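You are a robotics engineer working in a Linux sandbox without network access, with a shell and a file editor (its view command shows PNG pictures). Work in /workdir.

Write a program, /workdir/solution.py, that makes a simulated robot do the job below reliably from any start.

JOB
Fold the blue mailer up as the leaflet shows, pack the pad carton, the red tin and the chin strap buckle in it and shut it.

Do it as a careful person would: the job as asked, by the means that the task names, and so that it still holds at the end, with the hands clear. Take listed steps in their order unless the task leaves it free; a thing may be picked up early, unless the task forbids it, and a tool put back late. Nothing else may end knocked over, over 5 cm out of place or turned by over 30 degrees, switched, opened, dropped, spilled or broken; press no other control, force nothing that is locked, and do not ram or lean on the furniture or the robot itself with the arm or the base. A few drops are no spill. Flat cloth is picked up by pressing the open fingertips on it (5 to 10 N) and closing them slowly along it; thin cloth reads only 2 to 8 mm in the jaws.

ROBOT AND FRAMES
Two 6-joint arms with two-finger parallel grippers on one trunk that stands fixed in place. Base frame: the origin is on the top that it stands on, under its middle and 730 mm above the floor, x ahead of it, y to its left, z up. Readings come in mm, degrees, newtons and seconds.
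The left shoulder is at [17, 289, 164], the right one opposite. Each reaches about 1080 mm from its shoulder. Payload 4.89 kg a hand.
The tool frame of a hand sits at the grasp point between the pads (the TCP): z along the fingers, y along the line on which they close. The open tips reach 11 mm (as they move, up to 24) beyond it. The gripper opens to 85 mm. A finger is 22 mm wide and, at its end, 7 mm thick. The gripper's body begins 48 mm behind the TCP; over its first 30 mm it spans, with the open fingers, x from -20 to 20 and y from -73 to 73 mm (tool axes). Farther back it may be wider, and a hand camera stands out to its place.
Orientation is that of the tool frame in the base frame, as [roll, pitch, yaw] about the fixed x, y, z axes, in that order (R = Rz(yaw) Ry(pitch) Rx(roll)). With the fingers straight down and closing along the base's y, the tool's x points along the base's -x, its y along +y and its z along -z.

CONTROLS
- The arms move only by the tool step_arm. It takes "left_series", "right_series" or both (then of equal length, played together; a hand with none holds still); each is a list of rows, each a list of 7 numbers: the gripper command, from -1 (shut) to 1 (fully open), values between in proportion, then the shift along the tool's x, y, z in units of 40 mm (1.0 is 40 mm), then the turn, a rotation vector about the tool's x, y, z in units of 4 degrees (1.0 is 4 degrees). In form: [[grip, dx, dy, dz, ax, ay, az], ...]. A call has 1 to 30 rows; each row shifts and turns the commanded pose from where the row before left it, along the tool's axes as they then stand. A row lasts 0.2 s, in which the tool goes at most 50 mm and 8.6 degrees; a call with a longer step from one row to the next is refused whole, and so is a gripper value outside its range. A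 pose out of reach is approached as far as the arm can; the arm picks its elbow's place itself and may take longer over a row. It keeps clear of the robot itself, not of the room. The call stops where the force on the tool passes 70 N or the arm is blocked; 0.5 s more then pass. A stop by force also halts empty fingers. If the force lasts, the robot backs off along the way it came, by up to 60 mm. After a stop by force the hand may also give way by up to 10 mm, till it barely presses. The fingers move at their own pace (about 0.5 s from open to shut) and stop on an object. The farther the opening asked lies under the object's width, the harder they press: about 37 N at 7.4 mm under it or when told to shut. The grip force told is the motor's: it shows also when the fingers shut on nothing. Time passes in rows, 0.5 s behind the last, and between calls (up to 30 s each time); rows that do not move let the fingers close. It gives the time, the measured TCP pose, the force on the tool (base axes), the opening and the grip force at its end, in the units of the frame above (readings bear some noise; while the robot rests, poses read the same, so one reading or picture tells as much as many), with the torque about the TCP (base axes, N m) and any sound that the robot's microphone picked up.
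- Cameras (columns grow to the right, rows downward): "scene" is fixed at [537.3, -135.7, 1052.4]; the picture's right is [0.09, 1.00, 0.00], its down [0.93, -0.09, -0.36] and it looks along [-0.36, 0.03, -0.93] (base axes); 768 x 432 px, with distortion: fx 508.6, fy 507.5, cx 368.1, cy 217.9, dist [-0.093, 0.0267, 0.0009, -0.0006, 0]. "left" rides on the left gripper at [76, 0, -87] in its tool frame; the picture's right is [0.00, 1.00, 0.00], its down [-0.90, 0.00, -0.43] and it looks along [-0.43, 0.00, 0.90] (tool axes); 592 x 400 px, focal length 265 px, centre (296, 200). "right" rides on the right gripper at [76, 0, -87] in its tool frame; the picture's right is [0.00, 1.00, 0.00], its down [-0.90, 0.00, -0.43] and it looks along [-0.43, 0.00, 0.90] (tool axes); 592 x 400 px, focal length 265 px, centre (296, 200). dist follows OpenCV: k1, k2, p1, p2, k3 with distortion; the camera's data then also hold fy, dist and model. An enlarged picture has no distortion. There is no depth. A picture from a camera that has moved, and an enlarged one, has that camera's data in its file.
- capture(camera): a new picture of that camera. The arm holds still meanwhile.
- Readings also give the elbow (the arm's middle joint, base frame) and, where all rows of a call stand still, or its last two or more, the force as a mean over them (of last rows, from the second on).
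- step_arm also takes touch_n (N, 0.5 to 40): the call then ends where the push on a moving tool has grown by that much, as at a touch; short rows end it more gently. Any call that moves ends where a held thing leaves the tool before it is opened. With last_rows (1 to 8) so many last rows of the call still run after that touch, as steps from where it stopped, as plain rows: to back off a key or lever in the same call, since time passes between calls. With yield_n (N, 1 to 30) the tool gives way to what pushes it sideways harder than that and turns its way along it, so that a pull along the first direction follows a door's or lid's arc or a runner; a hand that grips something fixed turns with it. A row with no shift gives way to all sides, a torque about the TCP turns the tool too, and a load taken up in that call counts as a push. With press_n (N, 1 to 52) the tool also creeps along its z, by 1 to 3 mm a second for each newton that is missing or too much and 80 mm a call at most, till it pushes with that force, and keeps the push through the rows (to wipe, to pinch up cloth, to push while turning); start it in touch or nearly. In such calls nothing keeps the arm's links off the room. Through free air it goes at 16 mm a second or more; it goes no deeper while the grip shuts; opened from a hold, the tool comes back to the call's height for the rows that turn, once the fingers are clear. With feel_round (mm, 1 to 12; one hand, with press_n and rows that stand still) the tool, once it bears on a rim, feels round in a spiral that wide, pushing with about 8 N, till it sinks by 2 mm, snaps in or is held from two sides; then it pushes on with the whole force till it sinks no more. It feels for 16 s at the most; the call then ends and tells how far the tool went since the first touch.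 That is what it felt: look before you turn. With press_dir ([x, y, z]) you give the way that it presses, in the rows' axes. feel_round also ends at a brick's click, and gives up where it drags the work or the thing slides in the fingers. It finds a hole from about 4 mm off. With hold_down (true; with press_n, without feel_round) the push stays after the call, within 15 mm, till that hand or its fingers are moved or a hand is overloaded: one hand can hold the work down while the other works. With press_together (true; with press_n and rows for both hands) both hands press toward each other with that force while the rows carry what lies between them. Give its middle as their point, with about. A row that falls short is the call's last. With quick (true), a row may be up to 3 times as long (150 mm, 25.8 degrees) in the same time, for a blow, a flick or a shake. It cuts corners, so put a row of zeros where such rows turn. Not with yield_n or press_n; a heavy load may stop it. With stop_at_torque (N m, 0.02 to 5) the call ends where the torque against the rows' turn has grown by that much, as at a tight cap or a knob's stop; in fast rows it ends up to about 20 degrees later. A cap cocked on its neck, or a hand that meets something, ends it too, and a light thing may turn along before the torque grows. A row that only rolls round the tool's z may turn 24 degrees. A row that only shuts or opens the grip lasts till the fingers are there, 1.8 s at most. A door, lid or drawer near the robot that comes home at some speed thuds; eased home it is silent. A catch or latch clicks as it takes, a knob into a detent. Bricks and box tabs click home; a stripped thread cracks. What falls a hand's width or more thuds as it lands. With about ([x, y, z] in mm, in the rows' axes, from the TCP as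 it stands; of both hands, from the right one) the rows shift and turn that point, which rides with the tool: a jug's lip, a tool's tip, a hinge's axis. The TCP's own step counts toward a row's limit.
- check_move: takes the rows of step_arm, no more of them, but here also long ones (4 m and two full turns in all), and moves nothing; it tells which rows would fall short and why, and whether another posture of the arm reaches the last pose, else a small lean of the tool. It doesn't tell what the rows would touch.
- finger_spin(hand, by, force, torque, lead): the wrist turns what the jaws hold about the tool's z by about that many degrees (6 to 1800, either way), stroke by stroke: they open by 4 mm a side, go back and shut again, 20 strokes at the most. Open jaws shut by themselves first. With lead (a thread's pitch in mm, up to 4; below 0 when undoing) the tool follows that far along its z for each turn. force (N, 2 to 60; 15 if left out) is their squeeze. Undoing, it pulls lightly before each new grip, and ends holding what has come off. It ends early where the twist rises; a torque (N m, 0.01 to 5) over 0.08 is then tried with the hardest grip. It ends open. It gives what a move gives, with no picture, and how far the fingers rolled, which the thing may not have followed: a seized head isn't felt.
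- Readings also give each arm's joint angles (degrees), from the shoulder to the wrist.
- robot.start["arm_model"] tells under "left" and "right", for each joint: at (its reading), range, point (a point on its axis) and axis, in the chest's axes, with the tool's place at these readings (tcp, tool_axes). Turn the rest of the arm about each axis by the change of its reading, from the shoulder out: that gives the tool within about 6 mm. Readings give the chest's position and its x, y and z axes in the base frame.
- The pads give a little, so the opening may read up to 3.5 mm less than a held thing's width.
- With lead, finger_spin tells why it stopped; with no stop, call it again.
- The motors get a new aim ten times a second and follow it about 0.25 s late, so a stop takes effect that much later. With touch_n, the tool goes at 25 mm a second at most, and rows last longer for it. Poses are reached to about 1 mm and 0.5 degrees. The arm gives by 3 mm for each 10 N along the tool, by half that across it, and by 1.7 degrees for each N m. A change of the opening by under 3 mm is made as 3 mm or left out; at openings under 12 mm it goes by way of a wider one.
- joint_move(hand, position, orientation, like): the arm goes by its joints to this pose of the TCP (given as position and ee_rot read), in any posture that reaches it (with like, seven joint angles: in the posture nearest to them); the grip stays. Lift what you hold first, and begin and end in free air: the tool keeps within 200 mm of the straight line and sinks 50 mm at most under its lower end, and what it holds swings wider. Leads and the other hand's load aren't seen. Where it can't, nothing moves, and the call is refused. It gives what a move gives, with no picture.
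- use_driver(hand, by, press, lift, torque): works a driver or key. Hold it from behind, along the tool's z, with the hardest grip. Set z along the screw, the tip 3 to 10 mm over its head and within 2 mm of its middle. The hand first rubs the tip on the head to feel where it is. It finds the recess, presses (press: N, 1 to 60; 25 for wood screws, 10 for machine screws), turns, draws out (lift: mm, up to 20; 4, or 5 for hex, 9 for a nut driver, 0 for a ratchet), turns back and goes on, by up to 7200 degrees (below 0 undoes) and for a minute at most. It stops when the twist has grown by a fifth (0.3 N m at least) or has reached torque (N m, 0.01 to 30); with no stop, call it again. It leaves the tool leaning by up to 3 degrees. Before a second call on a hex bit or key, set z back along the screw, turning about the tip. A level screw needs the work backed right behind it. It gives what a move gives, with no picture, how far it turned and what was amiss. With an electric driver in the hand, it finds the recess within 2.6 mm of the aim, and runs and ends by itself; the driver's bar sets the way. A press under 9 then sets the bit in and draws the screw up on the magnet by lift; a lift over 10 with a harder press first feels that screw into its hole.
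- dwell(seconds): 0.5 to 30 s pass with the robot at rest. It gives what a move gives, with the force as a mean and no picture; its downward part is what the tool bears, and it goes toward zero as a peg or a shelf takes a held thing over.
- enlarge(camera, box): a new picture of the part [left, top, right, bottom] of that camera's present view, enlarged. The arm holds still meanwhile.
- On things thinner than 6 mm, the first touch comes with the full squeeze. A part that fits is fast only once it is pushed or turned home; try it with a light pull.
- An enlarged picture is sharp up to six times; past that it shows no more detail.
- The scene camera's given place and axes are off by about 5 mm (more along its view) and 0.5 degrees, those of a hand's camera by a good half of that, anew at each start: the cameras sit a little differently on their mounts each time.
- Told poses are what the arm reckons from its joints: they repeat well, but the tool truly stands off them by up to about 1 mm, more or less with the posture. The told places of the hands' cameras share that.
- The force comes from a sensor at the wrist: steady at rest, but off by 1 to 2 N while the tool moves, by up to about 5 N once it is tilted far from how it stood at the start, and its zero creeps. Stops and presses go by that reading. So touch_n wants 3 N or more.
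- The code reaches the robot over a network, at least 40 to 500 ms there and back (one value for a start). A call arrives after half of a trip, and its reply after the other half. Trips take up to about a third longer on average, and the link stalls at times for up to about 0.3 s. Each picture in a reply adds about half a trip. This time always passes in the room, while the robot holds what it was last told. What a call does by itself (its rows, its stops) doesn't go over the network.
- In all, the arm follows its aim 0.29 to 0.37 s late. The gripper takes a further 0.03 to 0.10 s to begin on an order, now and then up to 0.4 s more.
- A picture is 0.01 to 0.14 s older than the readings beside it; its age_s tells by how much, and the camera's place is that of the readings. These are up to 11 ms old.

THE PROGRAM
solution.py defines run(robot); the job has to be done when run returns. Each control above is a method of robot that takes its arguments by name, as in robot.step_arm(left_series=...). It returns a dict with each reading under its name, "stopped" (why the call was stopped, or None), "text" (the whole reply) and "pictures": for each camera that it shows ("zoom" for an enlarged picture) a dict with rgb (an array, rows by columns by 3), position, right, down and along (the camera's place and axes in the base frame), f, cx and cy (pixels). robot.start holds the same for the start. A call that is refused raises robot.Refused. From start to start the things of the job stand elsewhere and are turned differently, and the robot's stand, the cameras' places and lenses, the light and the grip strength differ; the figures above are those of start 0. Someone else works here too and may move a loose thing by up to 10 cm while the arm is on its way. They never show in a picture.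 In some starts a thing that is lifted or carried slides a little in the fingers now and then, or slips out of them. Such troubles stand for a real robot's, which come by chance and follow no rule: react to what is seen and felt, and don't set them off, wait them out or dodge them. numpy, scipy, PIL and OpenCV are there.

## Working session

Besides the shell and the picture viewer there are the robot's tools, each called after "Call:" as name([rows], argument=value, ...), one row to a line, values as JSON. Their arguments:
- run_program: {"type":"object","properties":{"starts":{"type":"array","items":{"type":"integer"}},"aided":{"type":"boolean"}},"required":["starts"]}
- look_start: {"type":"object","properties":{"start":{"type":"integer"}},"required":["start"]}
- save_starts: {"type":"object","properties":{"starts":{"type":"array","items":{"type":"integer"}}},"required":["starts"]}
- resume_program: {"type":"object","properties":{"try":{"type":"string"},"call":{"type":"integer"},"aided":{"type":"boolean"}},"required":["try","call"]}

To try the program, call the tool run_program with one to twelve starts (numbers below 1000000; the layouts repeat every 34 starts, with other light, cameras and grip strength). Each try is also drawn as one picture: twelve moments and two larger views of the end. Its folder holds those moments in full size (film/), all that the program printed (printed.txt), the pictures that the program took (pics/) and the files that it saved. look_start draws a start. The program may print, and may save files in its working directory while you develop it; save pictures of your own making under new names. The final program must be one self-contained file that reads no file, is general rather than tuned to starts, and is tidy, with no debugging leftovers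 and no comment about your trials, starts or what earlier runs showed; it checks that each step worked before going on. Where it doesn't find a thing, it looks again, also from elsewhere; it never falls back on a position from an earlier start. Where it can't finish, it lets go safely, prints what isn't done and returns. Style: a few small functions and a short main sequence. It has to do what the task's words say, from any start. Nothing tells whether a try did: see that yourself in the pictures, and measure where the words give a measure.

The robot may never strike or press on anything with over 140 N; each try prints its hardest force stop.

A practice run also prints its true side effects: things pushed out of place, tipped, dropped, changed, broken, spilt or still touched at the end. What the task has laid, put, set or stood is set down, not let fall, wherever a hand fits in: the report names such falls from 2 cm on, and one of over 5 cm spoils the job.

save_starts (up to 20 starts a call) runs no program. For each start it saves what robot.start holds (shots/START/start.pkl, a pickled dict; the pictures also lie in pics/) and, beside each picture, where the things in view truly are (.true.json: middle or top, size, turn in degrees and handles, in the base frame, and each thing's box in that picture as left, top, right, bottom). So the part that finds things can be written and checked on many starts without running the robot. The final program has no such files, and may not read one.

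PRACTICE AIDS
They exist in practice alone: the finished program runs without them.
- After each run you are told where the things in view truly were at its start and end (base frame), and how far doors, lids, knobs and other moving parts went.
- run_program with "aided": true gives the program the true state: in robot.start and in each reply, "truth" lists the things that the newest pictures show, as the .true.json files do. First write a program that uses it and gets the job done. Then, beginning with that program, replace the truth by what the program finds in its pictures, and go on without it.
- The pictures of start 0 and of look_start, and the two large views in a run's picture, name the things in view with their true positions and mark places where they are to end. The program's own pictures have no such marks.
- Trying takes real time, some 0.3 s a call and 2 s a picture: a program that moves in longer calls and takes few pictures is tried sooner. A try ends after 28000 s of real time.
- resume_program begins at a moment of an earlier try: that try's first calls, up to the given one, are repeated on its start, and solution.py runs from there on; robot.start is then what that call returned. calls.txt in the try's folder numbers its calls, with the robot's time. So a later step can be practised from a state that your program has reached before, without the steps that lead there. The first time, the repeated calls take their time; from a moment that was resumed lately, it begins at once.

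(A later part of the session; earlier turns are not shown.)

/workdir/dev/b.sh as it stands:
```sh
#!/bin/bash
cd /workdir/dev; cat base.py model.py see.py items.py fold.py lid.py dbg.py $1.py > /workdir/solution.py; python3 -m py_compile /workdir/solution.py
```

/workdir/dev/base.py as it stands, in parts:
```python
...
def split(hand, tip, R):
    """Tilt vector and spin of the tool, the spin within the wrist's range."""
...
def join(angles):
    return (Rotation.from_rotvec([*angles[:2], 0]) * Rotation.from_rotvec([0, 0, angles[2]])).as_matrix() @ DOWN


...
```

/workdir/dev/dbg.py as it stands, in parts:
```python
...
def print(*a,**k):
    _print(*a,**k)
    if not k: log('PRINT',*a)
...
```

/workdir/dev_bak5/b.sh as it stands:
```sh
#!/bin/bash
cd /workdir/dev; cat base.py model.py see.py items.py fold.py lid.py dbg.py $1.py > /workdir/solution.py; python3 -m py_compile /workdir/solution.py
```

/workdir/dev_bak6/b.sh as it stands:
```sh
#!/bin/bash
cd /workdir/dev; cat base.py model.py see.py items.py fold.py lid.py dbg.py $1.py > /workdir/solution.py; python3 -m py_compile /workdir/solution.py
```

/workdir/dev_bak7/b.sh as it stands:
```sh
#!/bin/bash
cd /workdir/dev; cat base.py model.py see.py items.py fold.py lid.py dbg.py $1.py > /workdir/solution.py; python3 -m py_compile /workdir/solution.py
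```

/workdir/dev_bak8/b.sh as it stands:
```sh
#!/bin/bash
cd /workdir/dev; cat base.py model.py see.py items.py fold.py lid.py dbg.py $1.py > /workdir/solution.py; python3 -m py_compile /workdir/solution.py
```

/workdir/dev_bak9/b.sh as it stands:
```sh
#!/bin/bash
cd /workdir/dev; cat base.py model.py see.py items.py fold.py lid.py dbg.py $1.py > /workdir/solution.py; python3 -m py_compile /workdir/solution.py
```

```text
truly, at the start (base frame, mm): blue mailer middle [232.0, 57.0, 2.0], turned 78.0 degrees; pad carton middle [59.0, -234.0, 9.0], turned -86.0 degrees; blue mailer inside top [228.0, 58.0, 3.0], turned 78.0 degrees; red tin middle [330.0, 318.0, 9.0], turned 106.0 degrees; vice screw bar middle [430.0, 478.0, 216.0], turned to -0.0 degrees (shut 0.0, open 200.0); vice jaw middle [430.0, 553.0, 240.0], slid to -0.0 (shut 0.0, open 80.0); blue mailer front wall middle [318.0, 39.0, 2.0], turned to 0.0 degrees (shut 90.0, open 0.0); blue mailer right front ear middle [340.0, 152.0, 2.0], turned to -0.0 degrees (shut 90.0, open 0.0); blue mailer left front ear middle [293.0, -73.0, 2.0], turned to -0.0 degrees (shut 90.0, open 0.0); blue mailer right outer wall middle [258.0, 180.0, 2.0], turned to -0.0 degrees (shut 90.0, open 0.0); blue mailer right wall top middle [265.0, 214.0, 2.0], turned to 0.0 degrees (shut 90.0, open 0.0); blue mailer right inner wall middle [272.0, 247.0, 2.0], turned to 0.0 degrees (shut 90.0, open 0.0); blue mailer left outer wall middle [206.0, -65.0, 2.0], turned to -0.0 degrees (shut 90.0, open 0.0); blue mailer left wall top middle [199.0, -99.0, 2.0], turned to 0.0 degrees (shut 90.0, open 0.0); blue mailer left inner wall middle [192.0, -133.0, 2.0], turned to 0.0 degrees (shut 90.0, open 0.0); blue mailer back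 wall middle [145.0, 75.0, 2.0], turned to -0.0 degrees (shut 90.0, open 0.0)
truly, at the end (base frame, mm): blue mailer middle [309.0, -50.0, 2.0], turned -76.0 degrees; pad carton middle [320.0, -102.0, 12.0], turned 18.0 degrees; blue mailer inside top [313.0, -49.0, 3.0], turned -76.0 degrees; red tin middle [315.0, 9.0, 12.0], turned 60.0 degrees; chin strap buckle middle [299.0, -44.0, 11.0], turned 15.0 degrees; blue mailer right wall top middle [331.0, -138.0, 65.0], turned to 85.6 degrees (shut 90.0, open 0.0); blue mailer right outer wall middle [332.0, -141.0, 33.0], turned to 89.6 degrees (shut 90.0, open 0.0); blue mailer right lid wing middle [330.0, -129.0, 39.0], turned to 90.1 degrees (shut 90.0, open 0.0); blue mailer right inner wall middle [330.0, -134.0, 34.0], turned to 93.7 degrees (shut 90.0, open 0.0); blue mailer right front ear middle [300.0, -145.0, 32.0], turned to 89.5 degrees (shut 90.0, open 0.0); blue mailer lid middle [310.0, -50.0, 62.0], turned to 91.5 degrees (shut 90.0, open 0.0); blue mailer left wall top middle [288.0, 37.0, 64.0], turned to 91.7 degrees (shut 90.0, open 0.0); blue mailer back wall middle [364.0, -37.0, 33.0], turned to 90.9 degrees (shut 90.0, open 0.0); blue mailer tuck flap middle [257.0, -63.0, 32.0], turned to 88.1 degrees (shut 90.0, open 0.0); blue mailer front wall middle [254.0, -64.0, 33.0], turned to 89.3 degrees (shut 90.0, open 0.0); blue mailer left outer wall middle [287.0, 41.0, 33.0], turned to 89.6 degrees (shut 90.0, open 0.0)
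truly, parts that move: vice screw bar turns from 0 (shut) to 200 (open) degrees: -0 at the start, -0 to -0 on the way, -0 at the end; vice jaw slides from 0 (shut) to 80 (open) mm: -0 at the start, -0 to -0 on the way, -0 at the end; blue mailer front wall turns from 90 (shut) to 0 (open) degrees: 0 at the start, 0 to 146.6 on the way, 89.3 at the end; blue mailer right front ear turns from 90 (shut) to 0 (open) degrees: -0 at the start, -27.9 to 145 on the way, 89.5 at the end; blue mailer left front ear turns from 90 (shut) to 0 (open) degrees: -0 at the start, -27.9 to 146.4 on the way, 89.5 at the end; blue mailer right outer wall turns from 90 (shut) to 0 (open) degrees: -0 at the start, -0 to 90.4 on the way, 89.6 at the end; blue mailer right wall top turns from 90 (shut) to 0 (open) degrees: 0 at the start, 0 to 98.8 on the way, 85.6 at the end; blue mailer right inner wall turns from 90 (shut) to 0 (open) degrees: 0 at the start, 0 to 109.7 on the way, 93.7 at the end
Interrupted: the side wall has not creased
The mailer is folded, packed and shut.

start 413: the program ran to its end; ended at 1187 s after 442 calls; force stops 0; side effects: none; picture: runs/073_start413/film.png
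truly, at the start (base frame, mm): blue mailer middle [225.0, 10.0, 2.0], turned 103.0 degrees; pad carton middle [142.0, -269.0, 9.0], turned 165.0 degrees; blue mailer inside top [221.0, 9.0, 3.0], turned 103.0 degrees; red tin middle [64.0, 159.0, 9.0], turned 12.0 degrees; chin strap buckle middle [267.0, 283.0, 8.0], turned -141.0 degrees; blue mailer left front ear middle [336.0, -82.0, 2.0], turned to -0.0 degrees (shut 90.0, open 0.0); vice jaw middle [380.0, 602.0, 240.0], slid to -0.0 (shut 0.0, open 80.0); blue mailer left inner wall middle [269.0, -179.0, 2.0], turned to 0.0 degrees (shut 90.0, open 0.0); blue mailer left wall top middle [261.0, -146.0, 2.0], turned to 0.0 degrees (shut 90.0, open 0.0); blue mailer front wall middle [311.0, 30.0, 2.0], turned to 0.0 degrees (shut 90.0, open 0.0); blue mailer left outer wall middle [253.0, -112.0, 2.0], turned to -0.0 degrees (shut 90.0, open 0.0)
truly, at the end (base frame, mm): blue mailer middle [262.0, -50.0, 2.0], turned -76.0 degrees; pad carton middle [275.0, -101.0, 12.0], turned 17.0 degrees; blue mailer inside top [266.0, -49.0, 3.0], turned -76.0 degrees; red tin middle [272.0, 8.0, 12.0], turned -160.0 degrees; chin strap buckle middle [252.0, -35.0, 11.0], turned 10.0 degrees; vice screw bar middle [380.0, 528.0, 216.0], turned to -0.0 degrees (shut 0.0, open 200.0); blue mailer right wall top middle [284.0, -138.0, 65.0], turned to 88.4 degrees (shut 90.0, open 0.0); vice jaw middle [380.0, 602.0, 240.0], slid to -0.0 (shut 0.0, open 80.0); blue mailer right outer wall middle [285.0, -141.0, 33.0], turned to 89.6 degrees (shut 90.0, open 0.0); blue mailer right lid wing middle [283.0, -129.0, 39.0], turned to 91.0 degrees (shut 90.0, open 0.0); blue mailer right inner wall middle [283.0, -134.0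, 34.0], turned to 90.9 degrees (shut 90.0, open 0.0); blue mailer right front ear middle [253.0, -145.0, 32.0], turned to 89.5 degrees (shut 90.0, open 0.0); blue mailer lid middle [263.0, -50.0, 62.0], turned to 91.5 degrees (shut 90.0, open 0.0); blue mailer back wall middle [316.0, -37.0, 33.0], turned to 90.9 degrees (shut 90.0, open 0.0); blue mailer left wall top middle [240.0, 37.0, 65.0], turned to 87.3 degrees (shut 90.0, open 0.0); blue mailer tuck flap middle [210.0, -63.0, 32.0], turned to 88.1 degrees (shut 90.0, open 0.0)
truly, parts that move: blue mailer left front ear turns from 90 (shut) to 0 (open) degrees: -0 at the start, -25.1 to 144.2 on the way, 89.5 at the end; vice jaw slides from 0 (shut) to 80 (open) mm: -0 at the start, -0 to -0 on the way, -0 at the end; blue mailer left inner wall turns from 90 (shut) to 0 (open) degrees: 0 at the start, 0 to 107.9 on the way, 92.1 at the end; blue mailer left wall top turns from 90 (shut) to 0 (open) degrees: 0 at the start, -0.8 to 99.5 on the way, 87.3 at the end; blue mailer front wall turns from 90 (shut) to 0 (open) degrees: 0 at the start, 0 to 145.5 on the way, 89.4 at the end; blue mailer left outer wall turns from 90 (shut) to 0 (open) degrees: -0 at the start, -0 to 90.4 on the way, 89.6 at the end; blue mailer right front ear turns from 90 (shut) to 0 (open) degrees: -0 at the start, -25.1 to 144.9 on the way, 89.5 at the end; blue mailer right outer wall turns from 90 (shut) to 0 (open) degrees: -0 at the start, -0 to 90.4 on the way, 89.6 at the end
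The mailer is folded, packed and shut.

start 414: the program ran to its end; ended at 1138 s after 452 calls; force stops 0; side effects: none; picture: runs/073_start414/film.png
truly, at the start (base frame, mm): blue mailer middle [264.0, 57.0, 2.0], turned 92.0 degrees; pad carton middle [83.0, -261.0, 9.0], turned 36.0 degrees; blue mailer inside top [260.0, 57.0, 3.0], turned 92.0 degrees; red tin middle [129.0, 285.0, 9.0], turned 4.0 degrees; chin strap buckle middle [63.0, 272.0, 8.0], turned -91.0 degrees; vice screw bar middle [380.0, 528.0, 216.0], turned to -0.0 degrees (shut 0.0, open 200.0); vice jaw middle [380.0, 602.0, 240.0], slid to -0.0 (shut 0.0, open 80.0); blue mailer left front ear middle [354.0, -55.0, 2.0], turned to -0.0 degrees (shut 90.0, open 0.0); blue mailer front wall middle [352.0, 60.0, 2.0], turned to -0.0 degrees (shut 90.0, open 0.0); blue mailer left outer wall middle [268.0, -68.0, 2.0], turned to -0.0 degrees (shut 90.0, open 0.0); blue mailer left wall top middle [269.0, -102.0, 2.0], turned to 0.0 degrees (shut 90.0, open 0.0); blue mailer right front ear middle [347.0, 175.0, 2.0], turned to -0.0 degrees (shut 90.0, open 0.0); blue mailer left inner wall middle [270.0, -137.0, 2.0], turned to 0.0 degrees (shut 90.0, open 0.0); blue mailer right outer wall middle [260.0, 182.0, 2.0], turned to -0.0 degrees (shut 90.0, open 0.0); blue mailer left back ear middle [181.0, -60.0, 2.0], turned to 0.0 degrees (shut 90.0, open 0.0); blue mailer right inner wall middle [258.0, 251.0, 2.0], turned to 0.0 degrees (shut 90.0, open 0.0)
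truly, at the end (base frame, mm): blue mailer middle [262.0, -51.0, 2.0], turned -76.0 degrees; pad carton middle [275.0, -102.0, 12.0], turned -163.0 degrees; blue mailer inside top [266.0, -50.0, 3.0], turned -76.0 degrees; red tin middle [277.0, 8.0, 12.0], turned 159.0 degrees; chin strap buckle middle [254.0, -42.0, 11.0], turned -167.0 degrees; blue mailer right wall top middle [284.0, -138.0, 65.0], turned to 88.4 degrees (shut 90.0, open 0.0); vice jaw middle [380.0, 602.0, 240.0], slid to -0.0 (shut 0.0, open 80.0); blue mailer right outer wall middle [285.0, -142.0, 33.0], turned to 89.6 degrees (shut 90.0, open 0.0); blue mailer right lid wing middle [283.0, -130.0, 39.0], turned to 91.1 degrees (shut 90.0, open 0.0); blue mailer right inner wall middle [283.0, -135.0, 34.0], turned to 90.9 degrees (shut 90.0, open 0.0); blue mailer right front ear middle [253.0, -146.0, 32.0], turned to 89.5 degrees (shut 90.0, open 0.0); blue mailer lid middle [263.0, -51.0, 62.0], turned to 91.5 degrees (shut 90.0, open 0.0); blue mailer back wall middle [316.0, -37.0, 33.0], turned to 90.9 degrees (shut 90.0, open 0.0); blue mailer left wall top middle [240.0, 37.0, 65.0], turned to 89.0 degrees (shut 90.0, open 0.0); blue mailer tuck flap middle [210.0, -64.0, 32.0], turned to 88.1 degrees (shut 90.0, open 0.0); blue mailer front wall middle [207.0, -65.0, 33.0], turned to 89.4 degrees (shut 90.0, open 0.0)
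truly, parts that move: vice screw bar turns from 0 (shut) to 200 (open) degrees: -0 at the start, -0 to -0 on the way, -0 at the end; vice jaw slides from 0 (shut) to 80 (open) mm: -0 at the start, -0 to -0 on the way, -0 at the end; blue mailer left front ear turns from 90 (shut) to 0 (open) degrees: -0 at the start, -27 to 146.2 on the way, 89.5 at the end; blue mailer front wall turns from 90 (shut) to 0 (open) degrees: -0 at the start, -0 to 146.2 on the way, 89.4 at the end; blue mailer left outer wall turns from 90 (shut) to 0 (open) degrees: -0 at the start, -0.1 to 90.4 on the way, 89.6 at the end; blue mailer left wall top turns from 90 (shut) to 0 (open) degrees: 0 at the start, -0.8 to 99.5 on the way, 89 at the end; blue mailer right front ear turns from 90 (shut) to 0 (open) degrees: -0 at the start, -27 to 144.5 on the way, 89.5 at the end; blue mailer left inner wall turns from 90 (shut) to 0 (open) degrees: 0 at the start, 0 to 107.5 on the way, 90.4 at the end
The mailer is folded, packed and shut.

start 415: the program ran to its end; ended at 1082 s after 457 calls; force stops 0; side effects: none; picture: runs/073_start415/film.png
truly, at the start (base frame, mm): blue mailer middle [163.0, -19.0, 2.0], turned 77.0 degrees; pad carton middle [116.0, -305.0, 9.0], turned 159.0 degrees; blue mailer inside top [159.0, -18.0, 3.0], turned 77.0 degrees; red tin middle [106.0, 224.0, 9.0], turned 50.0 degrees; chin strap buckle middle [332.0, 166.0, 8.0], turned 38.0 degrees; vice screw bar middle [380.0, 528.0, 216.0], turned to -0.0 degrees (shut 0.0, open 200.0); blue mailer left front ear middle [220.0, -150.0, 2.0], turned to -0.0 degrees (shut 90.0, open 0.0); blue mailer front wall middle [248.0, -39.0, 2.0], turned to 0.0 degrees (shut 90.0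, open 0.0)
truly, at the end (base frame, mm): blue mailer middle [259.0, -52.0, 2.0], turned -76.0 degrees; pad carton middle [271.0, -99.0, 12.0], turned 18.0 degrees; blue mailer inside top [263.0, -51.0, 3.0], turned -76.0 degrees; red tin middle [267.0, 11.0, 12.0], turned -15.0 degrees; chin strap buckle middle [249.0, -41.0, 11.0], turned 17.0 degrees; vice screw bar middle [380.0, 528.0, 216.0], turned to -0.0 degrees (shut 0.0, open 200.0); blue mailer right wall top middle [281.0, -139.0, 65.0], turned to 88.6 degrees (shut 90.0, open 0.0); blue mailer right outer wall middle [282.0, -142.0, 33.0], turned to 89.6 degrees (shut 90.0, open 0.0); blue mailer right lid wing middle [280.0, -130.0, 39.0], turned to 91.5 degrees (shut 90.0, open 0.0); blue mailer right inner wall middle [280.0, -135.0, 34.0], turned to 90.8 degrees (shut 90.0, open 0.0); blue mailer right front ear middle [250.0, -147.0, 32.0], turned to 89.5 degrees (shut 90.0, open 0.0); blue mailer lid middle [260.0, -51.0, 62.0], turned to 91.5 degrees (shut 90.0, open 0.0); blue mailer back wall middle [313.0, -38.0, 33.0], turned to 90.9 degrees (shut 90.0, open 0.0); blue mailer left wall top middle [237.0, 36.0, 65.0], turned to 88.3 degrees (shut 90.0, open 0.0); blue mailer tuck flap middle [207.0, -65.0, 32.0], turned to 88.1 degrees (shut 90.0, open 0.0); blue mailer front wall middle [204.0, -65.0, 33.0], turned to 89.3 degrees (shut 90.0, open 0.0)
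truly, parts that move: vice screw bar turns from 0 (shut) to 200 (open) degrees: -0 at the start, -0 to -0 on the way, -0 at the end; blue mailer left front ear turns from 90 (shut) to 0 (open) degrees: -0 at the start, -27.2 to 144.1 on the way, 89.5 at the end; blue mailer front wall turns from 90 (shut) to 0 (open) degrees: 0 at the start, 0 to 146.3 on the way, 89.3 at the end; blue mailer right front ear turns from 90 (shut) to 0 (open) degrees: -0 at the start, -27.2 to 146.4 on the way, 89.5 at the end; blue mailer right inner wall turns from 90 (shut) to 0 (open) degrees: 0 at the start, 0 to 109.8 on the way, 90.8 at the end; blue mailer right wall top turns from 90 (shut) to 0 (open) degrees: 0 at the start, 0 to 99.2 on the way, 88.6 at the end; blue mailer right outer wall turns from 90 (shut) to 0 (open) degrees: -0 at the start, -0 to 90.4 on the way, 89.6 at the end; blue mailer right back ear turns from 90 (shut) to 0 (open) degrees: 0 at the start, -45.8 to 148.8 on the way, 89.5 at the end
The mailer is folded, packed and shut.

start 416: the program ran to its end; ended at 1090 s after 472 calls; force stops 1, the hardest at 70 N; side effects: none; picture: runs/073_start416/film.png
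truly, at the start (base frame, mm): blue mailer middle [234.0, -94.0, 2.0], turned 53.0 degrees; pad carton middle [316.0, -286.0, 9.0], turned 25.0 degrees; blue mailer inside top [231.0, -92.0, 3.0], turned 53.0 degrees; chin strap buckle middle [163.0, 222.0, 8.0], turned -164.0 degrees
truly, at the end (base frame, mm): blue mailer middle [310.0, -48.0, 2.0], turned -76.0 degrees; pad carton middle [326.0, -96.0, 12.0], turned -159.0 degrees; blue mailer inside top [314.0, -48.0, 3.0], turned -76.0 degrees; red tin middle [319.0, 12.0, 12.0], turned -124.0 degrees; chin strap buckle middle [297.0, -39.0, 11.0], turned 16.0 degrees; blue mailer right wall top middle [332.0, -136.0, 65.0], turned to 89.1 degrees (shut 90.0, open 0.0); blue mailer right outer wall middle [333.0, -139.0, 33.0], turned to 89.6 degrees (shut 90.0, open 0.0); blue mailer right lid wing middle [331.0, -127.0, 39.0], turned to 91.0 degrees (shut 90.0, open 0.0); blue mailer right inner wall middle [331.0, -132.0, 34.0], turned to 90.3 degrees (shut 90.0, open 0.0); blue mailer right front ear middle [301.0, -144.0, 32.0], turned to 89.5 degrees (shut 90.0, open 0.0); blue mailer lid middle [311.0, -48.0, 62.0], turned to 91.5 degrees (shut 90.0, open 0.0); blue mailer left wall top middle [289.0, 39.0, 65.0], turned to 89.8 degrees (shut 90.0, open 0.0); blue mailer back wall middle [365.0, -35.0, 33.0], turned to 90.9 degrees (shut 90.0, open 0.0); blue mailer left outer wall middle [288.0, 42.0, 33.0], turned to 89.6 degrees (shut 90.0, open 0.0); blue mailer tuck flap middle [258.0, -61.0, 32.0], turned to 88.1 degrees (shut 90.0, open 0.0); blue mailer front wall middle [255.0, -62.0, 33.0], turned to 89.3 degrees (shut 90.0, open 0.0)
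truly, parts that move: blue mailer front wall turns from 90 (shut) to 0 (open) degrees: 0 at the start, 0 to 146.3 on the way, 89.3 at the end; blue mailer left front ear turns from 90 (shut) to 0 (open) degrees: -0 at the start, -27.5 to 144.9 on the way, 89.5 at the end; blue mailer right front ear turns from 90 (shut) to 0 (open) degrees: -0 at the start, -27.5 to 143.5 on the way, 89.5 at the end; blue mailer back wall turns from 90 (shut) to 0 (open) degrees: -0 at the start, -0 to 148.6 on the way, 90.9 at the end; blue mailer lid turns from 90 (shut) to 0 (open) degrees: -0 at the start, -3.4 to 91.5 on the way, 91.5 at the end; blue mailer tuck flap turns from 90 (shut) to 0 (open) degrees: -0 at the start, -0 to 120.4 on the way, 88.1 at the end; blue mailer right inner wall turns from 90 (shut) to 0 (open) degrees: 0 at the start, 0 to 109 on the way, 90.3 at the end; blue mailer right lid wing turns from 90 (shut) to 0 (open) degrees: 0 at the start, -1.5 to 156.5 on the way, 91 at the end
Interrupted: stopped in row 13 (left hand): the force on the tool passed its limit at 70 N (the readings are from after the stop); the commanded pose is now the measured one
The mailer is folded, packed and shut.

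start 417: the program ran to its end; ended at 1050 s after 393 calls; force stops 0; side effects: none; picture: runs/073_start417/film.png
truly, at the start (base frame, mm): blue mailer middle [260.0, -99.0, 2.0], turned 120.0 degrees; pad carton middle [329.0, -392.0, 9.0], turned 114.0 degrees; blue mailer inside top [257.0, -101.0, 3.0], turned 120.0 degrees; red tin middle [286.0, 184.0, 9.0], turned 63.0 degrees; chin strap buckle middle [66.0, 164.0, 8.0], turned -171.0 degrees; blue mailer left inner wall middle [356.0, -268.0, 2.0], turned to 0.0 degrees (shut 90.0, open 0.0); blue mailer left wall top middle [339.0, -238.0, 2.0], turned to 0.0 degrees (shut 90.0, open 0.0); blue mailer front wall middle [336.0, -55.0, 2.0], turned to 0.0 degrees (shut 90.0, open 0.0); blue mailer left outer wall middle [322.0, -208.0, 2.0], turned to -0.0 degrees (shut 90.0, open 0.0); blue mailer left front ear middle [392.0, -156.0, 2.0], turned to -0.0 degrees (shut 90.0, open 0.0); blue mailer right front ear middle [278.0, 44.0, 2.0], turned to -0.0 degrees (shut 90.0, open 0.0); blue mailer left back ear middle [242.0, -242.0, 2.0], turned to 0.0 degrees (shut 90.0, open 0.0)
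truly, at the end (base frame, mm): blue mailer middle [309.0, -50.0, 2.0], turned -76.0 degrees; pad carton middle [320.0, -100.0, 12.0], turned 19.0 degrees; blue mailer inside top [312.0, -49.0, 3.0], turned -76.0 degrees; red tin middle [317.0, 9.0, 12.0], turned -91.0 degrees; chin strap buckle middle [298.0, -41.0, 11.0], turned -166.0 degrees; blue mailer right wall top middle [330.0, -137.0, 65.0], turned to 85.9 degrees (shut 90.0, open 0.0); blue mailer right outer wall middle [331.0, -140.0, 33.0], turned to 89.6 degrees (shut 90.0, open 0.0); blue mailer right lid wing middle [329.0, -128.0, 39.0], turned to 91.4 degrees (shut 90.0, open 0.0); blue mailer right inner wall middle [330.0, -133.0, 34.0], turned to 93.5 degrees (shut 90.0, open 0.0); blue mailer right front ear middle [300.0, -145.0, 32.0], turned to 89.5 degrees (shut 90.0, open 0.0); blue mailer lid middle [309.0, -49.0, 62.0], turned to 91.5 degrees (shut 90.0, open 0.0); blue mailer back wall middle [363.0, -36.0, 33.0], turned to 90.9 degrees (shut 90.0, open 0.0); blue mailer left wall top middle [287.0, 38.0, 65.0], turned to 88.3 degrees (shut 90.0, open 0.0); blue mailer tuck flap middle [256.0, -63.0, 32.0], turned to 88.1 degrees (shut 90.0, open 0.0); blue mailer front wall middle [253.0, -63.0, 33.0], turned to 89.4 degrees (shut 90.0, open 0.0); blue mailer left outer wall middle [286.0, 41.0, 33.0], turned to 89.6 degrees (shut 90.0, open 0.0)
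truly, parts that move: blue mailer left inner wall turns from 90 (shut) to 0 (open) degrees: 0 at the start, 0 to 108.7 on the way, 91 at the end; blue mailer left wall top turns from 90 (shut) to 0 (open) degrees: 0 at the start, -0.8 to 99.5 on the way, 88.3 at the end; blue mailer front wall turns from 90 (shut) to 0 (open) degrees: 0 at the start, 0 to 144.9 on the way, 89.4 at the end; blue mailer left outer wall turns from 90 (shut) to 0 (open) degrees: -0 at the start, -0 to 90.4 on the way, 89.6 at the end; blue mailer left front ear turns from 90 (shut) to 0 (open) degrees: -0 at the start, -23.5 to 144.2 on the way, 89.5 at the end; blue mailer right front ear turns from 90 (shut) to 0 (open) degrees: -0 at the start, -23.5 to 145.8 on the way, 89.5 at the end; blue mailer left back ear turns from 90 (shut) to 0 (open) degrees: 0 at the start, -43.5 to 145.4 on the way, 89.5 at the end; blue mailer right inner wall turns from 90 (shut) to 0 (open) degrees: 0 at the start, 0 to 109.9 on the way, 93.5 at the end
The mailer is folded, packed and shut.

start 418: the program ran to its end; ended at 969 s after 408 calls; force stops 0; side effects: none; picture: runs/073_start418/film.png
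truly, at the start (base frame, mm): blue mailer middle [255.0, -20.0, 2.0], turned 103.0 degrees; pad carton middle [239.0, -368.0, 9.0], turned 171.0 degrees; blue mailer inside top [251.0, -21.0, 3.0], turned 103.0 degrees; red tin middle [-3.0, 134.0, 9.0], turned 167.0 degrees
truly, at the end (base frame, mm): blue mailer middle [308.0, -51.0, 2.0], turned -76.0 degrees; pad carton middle [321.0, -101.0, 12.0], turned 20.0 degrees; blue mailer inside top [312.0, -50.0, 3.0], turned -76.0 degrees; red tin middle [313.0, 9.0, 12.0], turned 36.0 degrees; chin strap buckle middle [294.0, -43.0, 11.0], turned 14.0 degrees; blue mailer right wall top middle [330.0, -139.0, 65.0], turned to 87.8 degrees (shut 90.0, open 0.0); blue mailer right outer wall middle [331.0, -142.0, 33.0], turned to 89.6 degrees (shut 90.0, open 0.0); blue mailer right lid wing middle [329.0, -130.0, 39.0], turned to 91.2 degrees (shut 90.0, open 0.0); blue mailer right inner wall middle [329.0, -135.0, 34.0], turned to 91.6 degrees (shut 90.0, open 0.0); blue mailer right front ear middle [299.0, -146.0, 32.0], turned to 89.5 degrees (shut 90.0, open 0.0); blue mailer lid middle [308.0, -51.0, 62.0], turned to 91.5 degrees (shut 90.0, open 0.0); blue mailer back wall middle [362.0, -38.0, 33.0], turned to 90.9 degrees (shut 90.0, open 0.0); blue mailer left wall top middle [286.0, 36.0, 65.0], turned to 88.9 degrees (shut 90.0, open 0.0); blue mailer tuck flap middle [256.0, -64.0, 32.0], turned to 88.1 degrees (shut 90.0, open 0.0); blue mailer front wall middle [253.0, -65.0, 33.0], turned to 89.3 degrees (shut 90.0, open 0.0); blue mailer left outer wall middle [285.0, 40.0, 33.0], turned to 89.6 degrees (shut 90.0, open 0.0)
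truly, parts that move: blue mailer right front ear turns from 90 (shut) to 0 (open) degrees: -0 at the start, -24.3 to 145.1 on the way, 89.5 at the end; blue mailer left inner wall turns from 90 (shut) to 0 (open) degrees: 0 at the start, 0 to 109.8 on the way, 90.4 at the end; blue mailer left wall top turns from 90 (shut) to 0 (open) degrees: 0 at the start, -0.7 to 99.5 on the way, 88.9 at the end; blue mailer left front ear turns from 90 (shut) to 0 (open) degrees: -0 at the start, -24.3 to 144 on the way, 89.5 at the end; blue mailer left outer wall turns from 90 (shut) to 0 (open) degrees: -0 at the start, -0 to 90.4 on the way, 89.6 at the end; blue mailer right inner wall turns from 90 (shut) to 0 (open) degrees: 0 at the start, 0 to 110.9 on the way, 91.6 at the end; blue mailer right wall top turns from 90 (shut) to 0 (open) degrees: 0 at the start, 0 to 98.7 on the way, 87.8 at the end; blue mailer right outer wall turns from 90 (shut) to 0 (open) degrees: -0 at the start, -0 to 90.4 on the way, 89.6 at the end
The mailer is folded, packed and shut.

start 419: the program ran to its end; ended at 1218 s after 463 calls; force stops 0; side effects: none; picture: runs/073_start419/film.png
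truly, at the start (base frame, mm): blue mailer middle [223.0, -59.0, 2.0], turned 55.0 degrees; pad carton middle [171.0, -344.0, 9.0], turned 164.0 degrees; blue mailer inside top [220.0, -57.0, 3.0], turned 55.0 degrees; red tin middle [260.0, 231.0, 9.0], turned 159.0 degrees; chin strap buckle middle [26.0, 236.0, 8.0], turned -45.0 degrees; vice screw bar middle [380.0, 428.0, 216.0], turned to -0.0 degrees (shut 0.0, open 200.0); vice jaw middle [380.0, 502.0, 240.0], slid to -0.0 (shut 0.0, open 80.0)
truly, at the end (base frame, mm): blue mailer middle [262.0, -51.0, 2.0], turned -76.0 degrees; pad carton middle [273.0, -100.0, 12.0], turned 16.0 degrees; blue mailer inside top [266.0, -50.0, 3.0], turned -76.0 degrees; red tin middle [271.0, 11.0, 12.0], turned -27.0 degrees; chin strap buckle middle [253.0, -40.0, 11.0], turned -164.0 degrees; vice screw bar middle [380.0, 428.0, 216.0], turned to -0.0 degrees (shut 0.0, open 200.0); vice jaw middle [380.0, 502.0, 240.0], slid to -0.0 (shut 0.0, open 80.0); blue mailer right wall top middle [284.0, -138.0, 65.0], turned to 87.7 degrees (shut 90.0, open 0.0); blue mailer right outer wall middle [285.0, -142.0, 33.0], turned to 89.6 degrees (shut 90.0, open 0.0); blue mailer right lid wing middle [283.0, -130.0, 39.0], turned to 91.6 degrees (shut 90.0, open 0.0); blue mailer right inner wall middle [283.0, -135.0, 34.0], turned to 91.6 degrees (shut 90.0, open 0.0); blue mailer right front ear middle [253.0, -146.0, 32.0], turned to 89.5 degrees (shut 90.0, open 0.0); blue mailer lid middle [262.0, -51.0, 62.0], turned to 91.5 degrees (shut 90.0, open 0.0); blue mailer back wall middle [316.0, -37.0, 33.0], turned to 90.9 degrees (shut 90.0, open 0.0); blue mailer left wall top middle [240.0, 37.0, 65.0], turned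 to 88.0 degrees (shut 90.0, open 0.0); blue mailer tuck flap middle [210.0, -64.0, 32.0], turned to 88.1 degrees (shut 90.0, open 0.0)
truly, parts that move: vice screw bar turns from 0 (shut) to 200 (open) degrees: -0 at the start, -0 to -0 on the way, -0 at the end; vice jaw slides from 0 (shut) to 80 (open) mm: -0 at the start, -0 to -0 on the way, -0 at the end; blue mailer right inner wall turns from 90 (shut) to 0 (open) degrees: 0 at the start, 0 to 111.4 on the way, 91.6 at the end; blue mailer right wall top turns from 90 (shut) to 0 (open) degrees: 0 at the start, 0 to 98.9 on the way, 87.7 at the end; blue mailer right outer wall turns from 90 (shut) to 0 (open) degrees: -0 at the start, -0 to 90.4 on the way, 89.6 at the end; blue mailer left front ear turns from 90 (shut) to 0 (open) degrees: -0 at the start, -27.9 to 144.7 on the way, 89.5 at the end; blue mailer front wall turns from 90 (shut) to 0 (open) degrees: 0 at the start, 0 to 147 on the way, 89.4 at the end; blue mailer right back ear turns from 90 (shut) to 0 (open) degrees: 0 at the start, -44.7 to 146.5 on the way, 89.5 at the end
Interrupted: a pose is out of reach
The mailer is folded, packed and shut.

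start 420: the program ran to its end; ended at 976 s after 412 calls; force stops 0; side effects: none; picture: runs/073_start420/film.png
truly, at the start (base frame, mm): blue mailer middle [210.0, 54.0, 2.0], turned 118.0 degrees; pad carton middle [127.0, -238.0, 9.0], turned -128.0 degrees; blue mailer inside top [207.0, 52.0, 3.0], turned 118.0 degrees; red tin middle [213.0, 283.0, 9.0], turned 141.0 degrees; vice jaw middle [380.0, 552.0, 240.0], slid to -0.0 (shut 0.0, open 80.0); vice screw bar middle [380.0, 478.0, 216.0], turned to -0.0 degrees (shut 0.0, open 200.0); sanding block middle [710.0, 678.0, 185.0], turned -6.0 degrees; blue mailer left front ear middle [340.0, -8.0, 2.0], turned to -0.0 degrees (shut 90.0, open 0.0); blue mailer front wall middle [288.0, 95.0, 2.0], turned to 0.0 degrees (shut 90.0, open 0.0); blue mailer left outer wall middle [268.0, -57.0, 2.0], turned to -0.0 degrees (shut 90.0, open 0.0); blue mailer left wall top middle [284.0, -88.0, 2.0], turned to 0.0 degrees (shut 90.0, open 0.0); masking tape middle [615.0, 838.0, 183.0], turned -90.0 degrees; blue mailer left inner wall middle [300.0, -118.0, 2.0], turned to 0.0 degrees (shut 90.0, open 0.0); left finishing bench drawer middle [671.0, 746.0, 48.0], slid to 0.0 (shut 0.0, open 415.0); blue mailer right front ear middle [234.0, 196.0, 2.0], turned to -0.0 degrees (shut 90.0, open 0.0); blue mailer left back ear middle [187.0, -88.0, 2.0], turned to 0.0 degrees (shut 90.0, open 0.0)
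truly, at the end (base frame, mm): blue mailer middle [262.0, -50.0, 2.0], turned -76.0 degrees; pad carton middle [274.0, -102.0, 12.0], turned 19.0 degrees; blue mailer inside top [266.0, -50.0, 3.0], turned -76.0 degrees; red tin middle [271.0, 10.0, 12.0], turned -47.0 degrees; chin strap buckle middle [251.0, -41.0, 11.0], turned -165.0 degrees; vice screw bar middle [380.0, 478.0, 216.0], turned to -0.0 degrees (shut 0.0, open 200.0); blue mailer right wall top middle [283.0, -138.0, 65.0], turned to 84.3 degrees (shut 90.0, open 0.0); blue mailer right outer wall middle [284.0, -141.0, 33.0], turned to 89.6 degrees (shut 90.0, open 0.0); blue mailer right lid wing middle [282.0, -130.0, 39.0], turned to 90.4 degrees (shut 90.0, open 0.0); blue mailer right inner wall middle [282.0, -134.0, 34.0], turned to 95.0 degrees (shut 90.0, open 0.0); blue mailer right front ear middle [252.0, -146.0, 32.0], turned to 89.5 degrees (shut 90.0, open 0.0); blue mailer lid middle [262.0, -50.0, 62.0], turned to 91.5 degrees (shut 90.0, open 0.0); blue mailer back wall middle [316.0, -37.0, 33.0], turned to 90.9 degrees (shut 90.0, open 0.0); blue mailer left wall top middle [240.0, 37.0, 65.0], turned to 89.9 degrees (shut 90.0, open 0.0); blue mailer tuck flap middle [209.0, -63.0, 32.0], turned to 88.1 degrees (shut 90.0, open 0.0); blue mailer front wall middle [206.0, -64.0, 33.0], turned to 89.3 degrees (shut 90.0, open 0.0)
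truly, parts that move: vice jaw slides from 0 (shut) to 80 (open) mm: -0 at the start, -0 to -0 on the way, -0 at the end; vice screw bar turns from 0 (shut) to 200 (open) degrees: -0 at the start, -0 to -0 on the way, -0 at the end; blue mailer left front ear turns from 90 (shut) to 0 (open) degrees: -0 at the start, -23.1 to 144.1 on the way, 89.5 at the end; blue mailer front wall turns from 90 (shut) to 0 (open) degrees: 0 at the start, 0 to 144.8 on the way, 89.3 at the end; blue mailer left outer wall turns from 90 (shut) to 0 (open) degrees: -0 at the start, -0 to 90.4 on the way, 89.6 at the end; blue mailer left wall top turns from 90 (shut) to 0 (open) degrees: 0 at the start, -0.8 to 99.5 on the way, 89.9 at the end; blue mailer left inner wall turns from 90 (shut) to 0 (open) degrees: 0 at the start, 0 to 110.9 on the way, 89.4 at the end; left finishing bench drawer slides from 0 (shut) to 415 (open) mm: 0 at the start, 0 to 0 on the way, 0 at the end
The mailer is folded, packed and shut.
```

```bash
cd /workdir && for s in 416 419; do python3 - $s <<'EOF'
import sys
L=[l.split() for l in open(f'runs/073_start{sys.argv[1]}/calls.txt')]
L=[(int(a[0]),float(a[1]),a[3][0]) for a in L if a and a[0].isdigit()]
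print(sys.argv[1],' '.join(f'{n}{k}' for n,t,k in L if k!='s'))
EOF
done; dev/b.sh main
```

```text
416 3c 5c 7c 9c 11c 13c 15c 17c 23c 32c 40c 49c 55c 73d 82c 92c 100d 107d 116c 122c 134c 136c 138c 144c 149d 157d 166c 171c 176d 184d 193c 199d 204c 211c 234c 240d 245c 269c 275c 291c 300c 305c 314c 320c 336c 340c 349c 354c 366c 375c 380d 388c 396c 402d 411c 420c 425d 433c 443c 448c 465c
419 3c 5c 7c 9c 11c 13c 15c 17c 23c 32c 39c 57d 66c 75c 83d 90d 99c 105c 110d 118d 127c 132c 137d 145d 154c 160d 165c 172c 195c 201d 206c 230c 235c 245c 248c 250c 252c 254c 256c 258c 260c 262c 267c 276c 285c 290c 306c 312c 328c 332c 341c 346c 357c 366c 371d 379c 387c 393d 402c 411c 416d 424c 434c 439c 456c
```

Call:
run_program(starts=[416,419], aided=true)

```text
start 416: the program ran to its end; ended at 1055 s after 452 calls; force stops 0; side effects: none; picture: runs/074_start416/film.png
truly, at the start (base frame, mm): blue mailer middle [234.0, -94.0, 2.0], turned 53.0 degrees; pad carton middle [316.0, -286.0, 9.0], turned 25.0 degrees; blue mailer inside top [231.0, -92.0, 3.0], turned 53.0 degrees; chin strap buckle middle [163.0, 222.0, 8.0], turned -164.0 degrees
truly, at the end (base frame, mm): blue mailer middle [309.0, -50.0, 2.0], turned -76.0 degrees; pad carton middle [327.0, -96.0, 12.0], turned -158.0 degrees; blue mailer inside top [313.0, -49.0, 3.0], turned -76.0 degrees; red tin middle [316.0, 12.0, 12.0], turned -148.0 degrees; chin strap buckle middle [298.0, -42.0, 11.0], turned 15.0 degrees; blue mailer right wall top middle [332.0, -137.0, 65.0], turned to 86.6 degrees (shut 90.0, open 0.0); blue mailer right outer wall middle [333.0, -140.0, 33.0], turned to 89.6 degrees (shut 90.0, open 0.0); blue mailer right lid wing middle [331.0, -128.0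, 39.0], turned to 91.2 degrees (shut 90.0, open 0.0); blue mailer right inner wall middle [331.0, -134.0, 34.0], turned to 92.8 degrees (shut 90.0, open 0.0); blue mailer right front ear middle [301.0, -145.0, 32.0], turned to 89.5 degrees (shut 90.0, open 0.0); blue mailer lid middle [310.0, -50.0, 62.0], turned to 91.5 degrees (shut 90.0, open 0.0); blue mailer back wall middle [364.0, -36.0, 33.0], turned to 90.9 degrees (shut 90.0, open 0.0); blue mailer left wall top middle [287.0, 38.0, 65.0], turned to 88.0 degrees (shut 90.0, open 0.0); blue mailer tuck flap middle [257.0, -63.0, 32.0], turned to 88.1 degrees (shut 90.0, open 0.0); blue mailer front wall middle [254.0, -64.0, 33.0], turned to 89.3 degrees (shut 90.0, open 0.0); blue mailer left outer wall middle [286.0, 41.0, 33.0], turned to 89.6 degrees (shut 90.0, open 0.0)
truly, parts that move: blue mailer front wall turns from 90 (shut) to 0 (open) degrees: 0 at the start, 0 to 146.7 on the way, 89.3 at the end; blue mailer left front ear turns from 90 (shut) to 0 (open) degrees: -0 at the start, -27.9 to 145.4 on the way, 89.5 at the end; blue mailer right front ear turns from 90 (shut) to 0 (open) degrees: -0 at the start, -27.9 to 149.9 on the way, 89.5 at the end; blue mailer back wall turns from 90 (shut) to 0 (open) degrees: -0 at the start, -0 to 149 on the way, 90.9 at the end; blue mailer lid turns from 90 (shut) to 0 (open) degrees: -0 at the start, -2.8 to 91.5 on the way, 91.5 at the end; blue mailer tuck flap turns from 90 (shut) to 0 (open) degrees: -0 at the start, -0 to 119.9 on the way, 88.1 at the end; blue mailer right inner wall turns from 90 (shut) to 0 (open) degrees: 0 at the start, 0 to 110.1 on the way, 92.8 at the end; blue mailer right lid wing turns from 90 (shut) to 0 (open) degrees: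 0 at the start, -0.2 to 156.8 on the way, 91.2 at the end
The mailer is folded, packed and shut.

start 419: the program ran to its end; ended at 1200 s after 455 calls; force stops 0; side effects: none; picture: runs/074_start419/film.png
truly, at the start (base frame, mm): blue mailer middle [223.0, -59.0, 2.0], turned 55.0 degrees; pad carton middle [171.0, -344.0, 9.0], turned 164.0 degrees; blue mailer inside top [220.0, -57.0, 3.0], turned 55.0 degrees; red tin middle [260.0, 231.0, 9.0], turned 159.0 degrees; chin strap buckle middle [26.0, 236.0, 8.0], turned -45.0 degrees; vice screw bar middle [380.0, 428.0, 216.0], turned to -0.0 degrees (shut 0.0, open 200.0); vice jaw middle [380.0, 502.0, 240.0], slid to -0.0 (shut 0.0, open 80.0)
truly, at the end (base frame, mm): blue mailer middle [260.0, -52.0, 2.0], turned -76.0 degrees; pad carton middle [270.0, -103.0, 12.0], turned 15.0 degrees; blue mailer inside top [264.0, -51.0, 3.0], turned -76.0 degrees; red tin middle [269.0, 8.0, 12.0], turned -31.0 degrees; chin strap buckle middle [251.0, -42.0, 11.0], turned -166.0 degrees; vice screw bar middle [380.0, 428.0, 216.0], turned to -0.0 degrees (shut 0.0, open 200.0); vice jaw middle [380.0, 502.0, 240.0], slid to -0.0 (shut 0.0, open 80.0); blue mailer right wall top middle [282.0, -139.0, 65.0], turned to 88.2 degrees (shut 90.0, open 0.0); blue mailer right outer wall middle [283.0, -142.0, 33.0], turned to 89.6 degrees (shut 90.0, open 0.0); blue mailer right lid wing middle [281.0, -130.0, 39.0], turned to 91.4 degrees (shut 90.0, open 0.0); blue mailer right inner wall middle [281.0, -135.0, 34.0], turned to 91.1 degrees (shut 90.0, open 0.0); blue mailer right front ear middle [251.0, -147.0, 32.0], turned to 89.5 degrees (shut 90.0, open 0.0); blue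 mailer lid middle [261.0, -52.0, 62.0], turned to 91.5 degrees (shut 90.0, open 0.0); blue mailer back wall middle [314.0, -38.0, 33.0], turned to 90.9 degrees (shut 90.0, open 0.0); blue mailer left wall top middle [238.0, 36.0, 65.0], turned to 88.1 degrees (shut 90.0, open 0.0); blue mailer tuck flap middle [208.0, -65.0, 32.0], turned to 88.1 degrees (shut 90.0, open 0.0)
truly, parts that move: vice screw bar turns from 0 (shut) to 200 (open) degrees: -0 at the start, -0 to -0 on the way, -0 at the end; vice jaw slides from 0 (shut) to 80 (open) mm: -0 at the start, -0 to -0 on the way, -0 at the end; blue mailer right inner wall turns from 90 (shut) to 0 (open) degrees: 0 at the start, 0 to 110.5 on the way, 91.1 at the end; blue mailer right wall top turns from 90 (shut) to 0 (open) degrees: 0 at the start, 0 to 98.8 on the way, 88.2 at the end; blue mailer right outer wall turns from 90 (shut) to 0 (open) degrees: -0 at the start, -0 to 90.4 on the way, 89.6 at the end; blue mailer left front ear turns from 90 (shut) to 0 (open) degrees: -0 at the start, -27.9 to 145.5 on the way, 89.5 at the end; blue mailer front wall turns from 90 (shut) to 0 (open) degrees: 0 at the start, 0 to 146.9 on the way, 89.3 at the end; blue mailer right back ear turns from 90 (shut) to 0 (open) degrees: 0 at the start, -37.7 to 145.4 on the way, 89.5 at the end
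Interrupted: a pose is out of reach
The mailer is folded, packed and shut.
```

```bash
cd /workdir && sed -n '116,139p' runs/073_start416/calls.txt | tr '\n' ';'; echo; grep -n -B7 -A7 "out of reach" runs/074_start419/log.txt | cut -c1-220 | head -30; grep -n "^#1[0-9][0-9] " runs/074_start416/log.txt | cut -c1-200 | head -5
```

```text
116 281.8 s capture;117 284.7 s step_arm;118 288.7 s step_arm;119 290.0 s step_arm;120 291.7 s step_arm;121 293.8 s step_arm;122 293.8 s capture;123 298.2 s step_arm;124 299.4 s step_arm;125 300.5 s step_arm;126 303.6 s step_arm;127 305.8 s step_arm;128 307.3 s step_arm;129 314.2 s step_arm;130 315.9 s step_arm;131 319.5 s step_arm;132 322.2 s step_arm;133 324.3 s step_arm;134 324.3 s capture;135 326.5 s step_arm;136 326.5 s capture;137 328.4 s step_arm;138 328.4 s capture;139 331.1 s step_arm;
58-#222 ridge t=610 l[-90.4 0.5 65.3] F[-1.1 1.1 18.6] g0.0 | M[275.0 -60.0 2.0] -72.0 tilt 0 F=88 lBE=90 lFE=90 lI=92 lO=90 lT=89 rFE=90 rI=91 rO=90 rT=88
59-#230 CHECK l t=627 mv 1.3 0.90/115 err [-0.4 0.4] -0.2 front=90:1.00:0.00 back=90:0.98:0.02 fe=90:1.00:0.00 be=90:1.00:0.00 o=90:0.85:0.00 r=90:1.00:0.01 i=90:1.00:0.00 | M[274.0 -61.0 2.0] -72.0 tilt 0 B=89 lBE=90 lF
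60-== packing the pad carton
61-hold pad carton [ 169.  -344.     0.   434.5   35. ] 80 [ 275.  -320.     0.   464.5   35. ]
62-  find pad carton 0.5 [ 166 -350] 154.0
63-#238 gripped 32.1 t=650 r[241.6 -188.9 12.7] F[1.3 1.4 -0.8] g83.2 | M[274.0 -61.0 2.0] -72.0 tilt 0 B=89 F=89 rBE=90 rFE=90 rI=91 rO=90 rT=88 rW=1
64-  MOVED 239 pad carton [170.0, -343.0, 10.0] 164.0 -> [170.0, -343.0, 24.0] 164.0 0
65:  NOTE 239 right hand out of reach, approached as far as the arm can: row 2 (row 2: the arm would meet the robot's body; short by 11.0 mm and 0.0 degrees)
66:PRINT Interrupted: a pose is out of reach
67-  MOVED 240 pad carton [170.0, -343.0, 24.0] 164.0 -> [170.0, -343.0, 9.0] 163.0 0
68-#245 LOOK r t=666 mv 0.4 0.96/107 err [-0.8 0.3] -0.2 | M[274.0 -61.0 2.0] -72.0 tilt 0 B=89 lid=-1 rBE=90 rI=91 rO=90 rT=88 rW=1
69-  find pad carton 0.75 [ 168 -342] 163.0
70-   in box at [ 235.6 -186.2] -124.81985327017668
71-hold pad carton [ 168. -342.    0.  433.   35.] 80 [ 255. -320.    0.  463.   35.]
72-  find pad carton 0.51 [ 166 -349] 154.0
73-#270 gripped 25.2 t=729 r[240.3 -189.0 12.9] F[0.9 1.2 -1.4] g82.9 | M[274.0 -61.0 2.0] -72.0 tilt 0 B=89 F=89 rBE=90 rFE=90 rI=91 rO=90 rT=88 rW=1
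32:#114 CHECK r t=280 mv 2.1 0.86/255 err [2.4 0.9] 0.3 back=89:0.93:0.05 | M[322.0 -58.0 2.0] -72.0 tilt 0 B=88 F=82 lBE=-15 rBE=-15 rFE=-12
34:#120 LOOK r t=292 mv 0.4 0.66/261 err [2.4 1.1] 0.2 | M[322.0 -58.0 2.0] -72.0 tilt 0 B=88 F=82 lBE=-15 lFE=-12 lT=-1
35:#142 CHECK r t=345 mv 10.9 0.86/273 err [1.9 1.0] 0.2 front=72:0.85:0.00 back=82:0.83:0.00 fe=88:0.76:0.00 be=81:0.53:0.01 | M[327.0 -56.0 2.0] -69.0 tilt 0 B=81 F=72 rBE=81 rFE=88 rT=1
37:#147 LOOK l t=357 mv 3.2 0.70/264 err [0.4 -1.2] -0.1 | M[327.0 -56.0 2.0] -69.0 tilt 0 B=81 F=72 rBE=81 rFE=88 rT=1
38:#169 CHECK l t=411 mv 2.0 0.86/268 err [0.9 -1.3] 0.2 front=76:0.78:0.00 back=77:0.82:0.00 fe=85:0.85:0.00 be=85:0.79:0.00 | M[328.0 -56.0 2.0] -69.0 tilt 0 B=77 F=76 lBE=85 lFE=85 rBE=81 rFE=88
```

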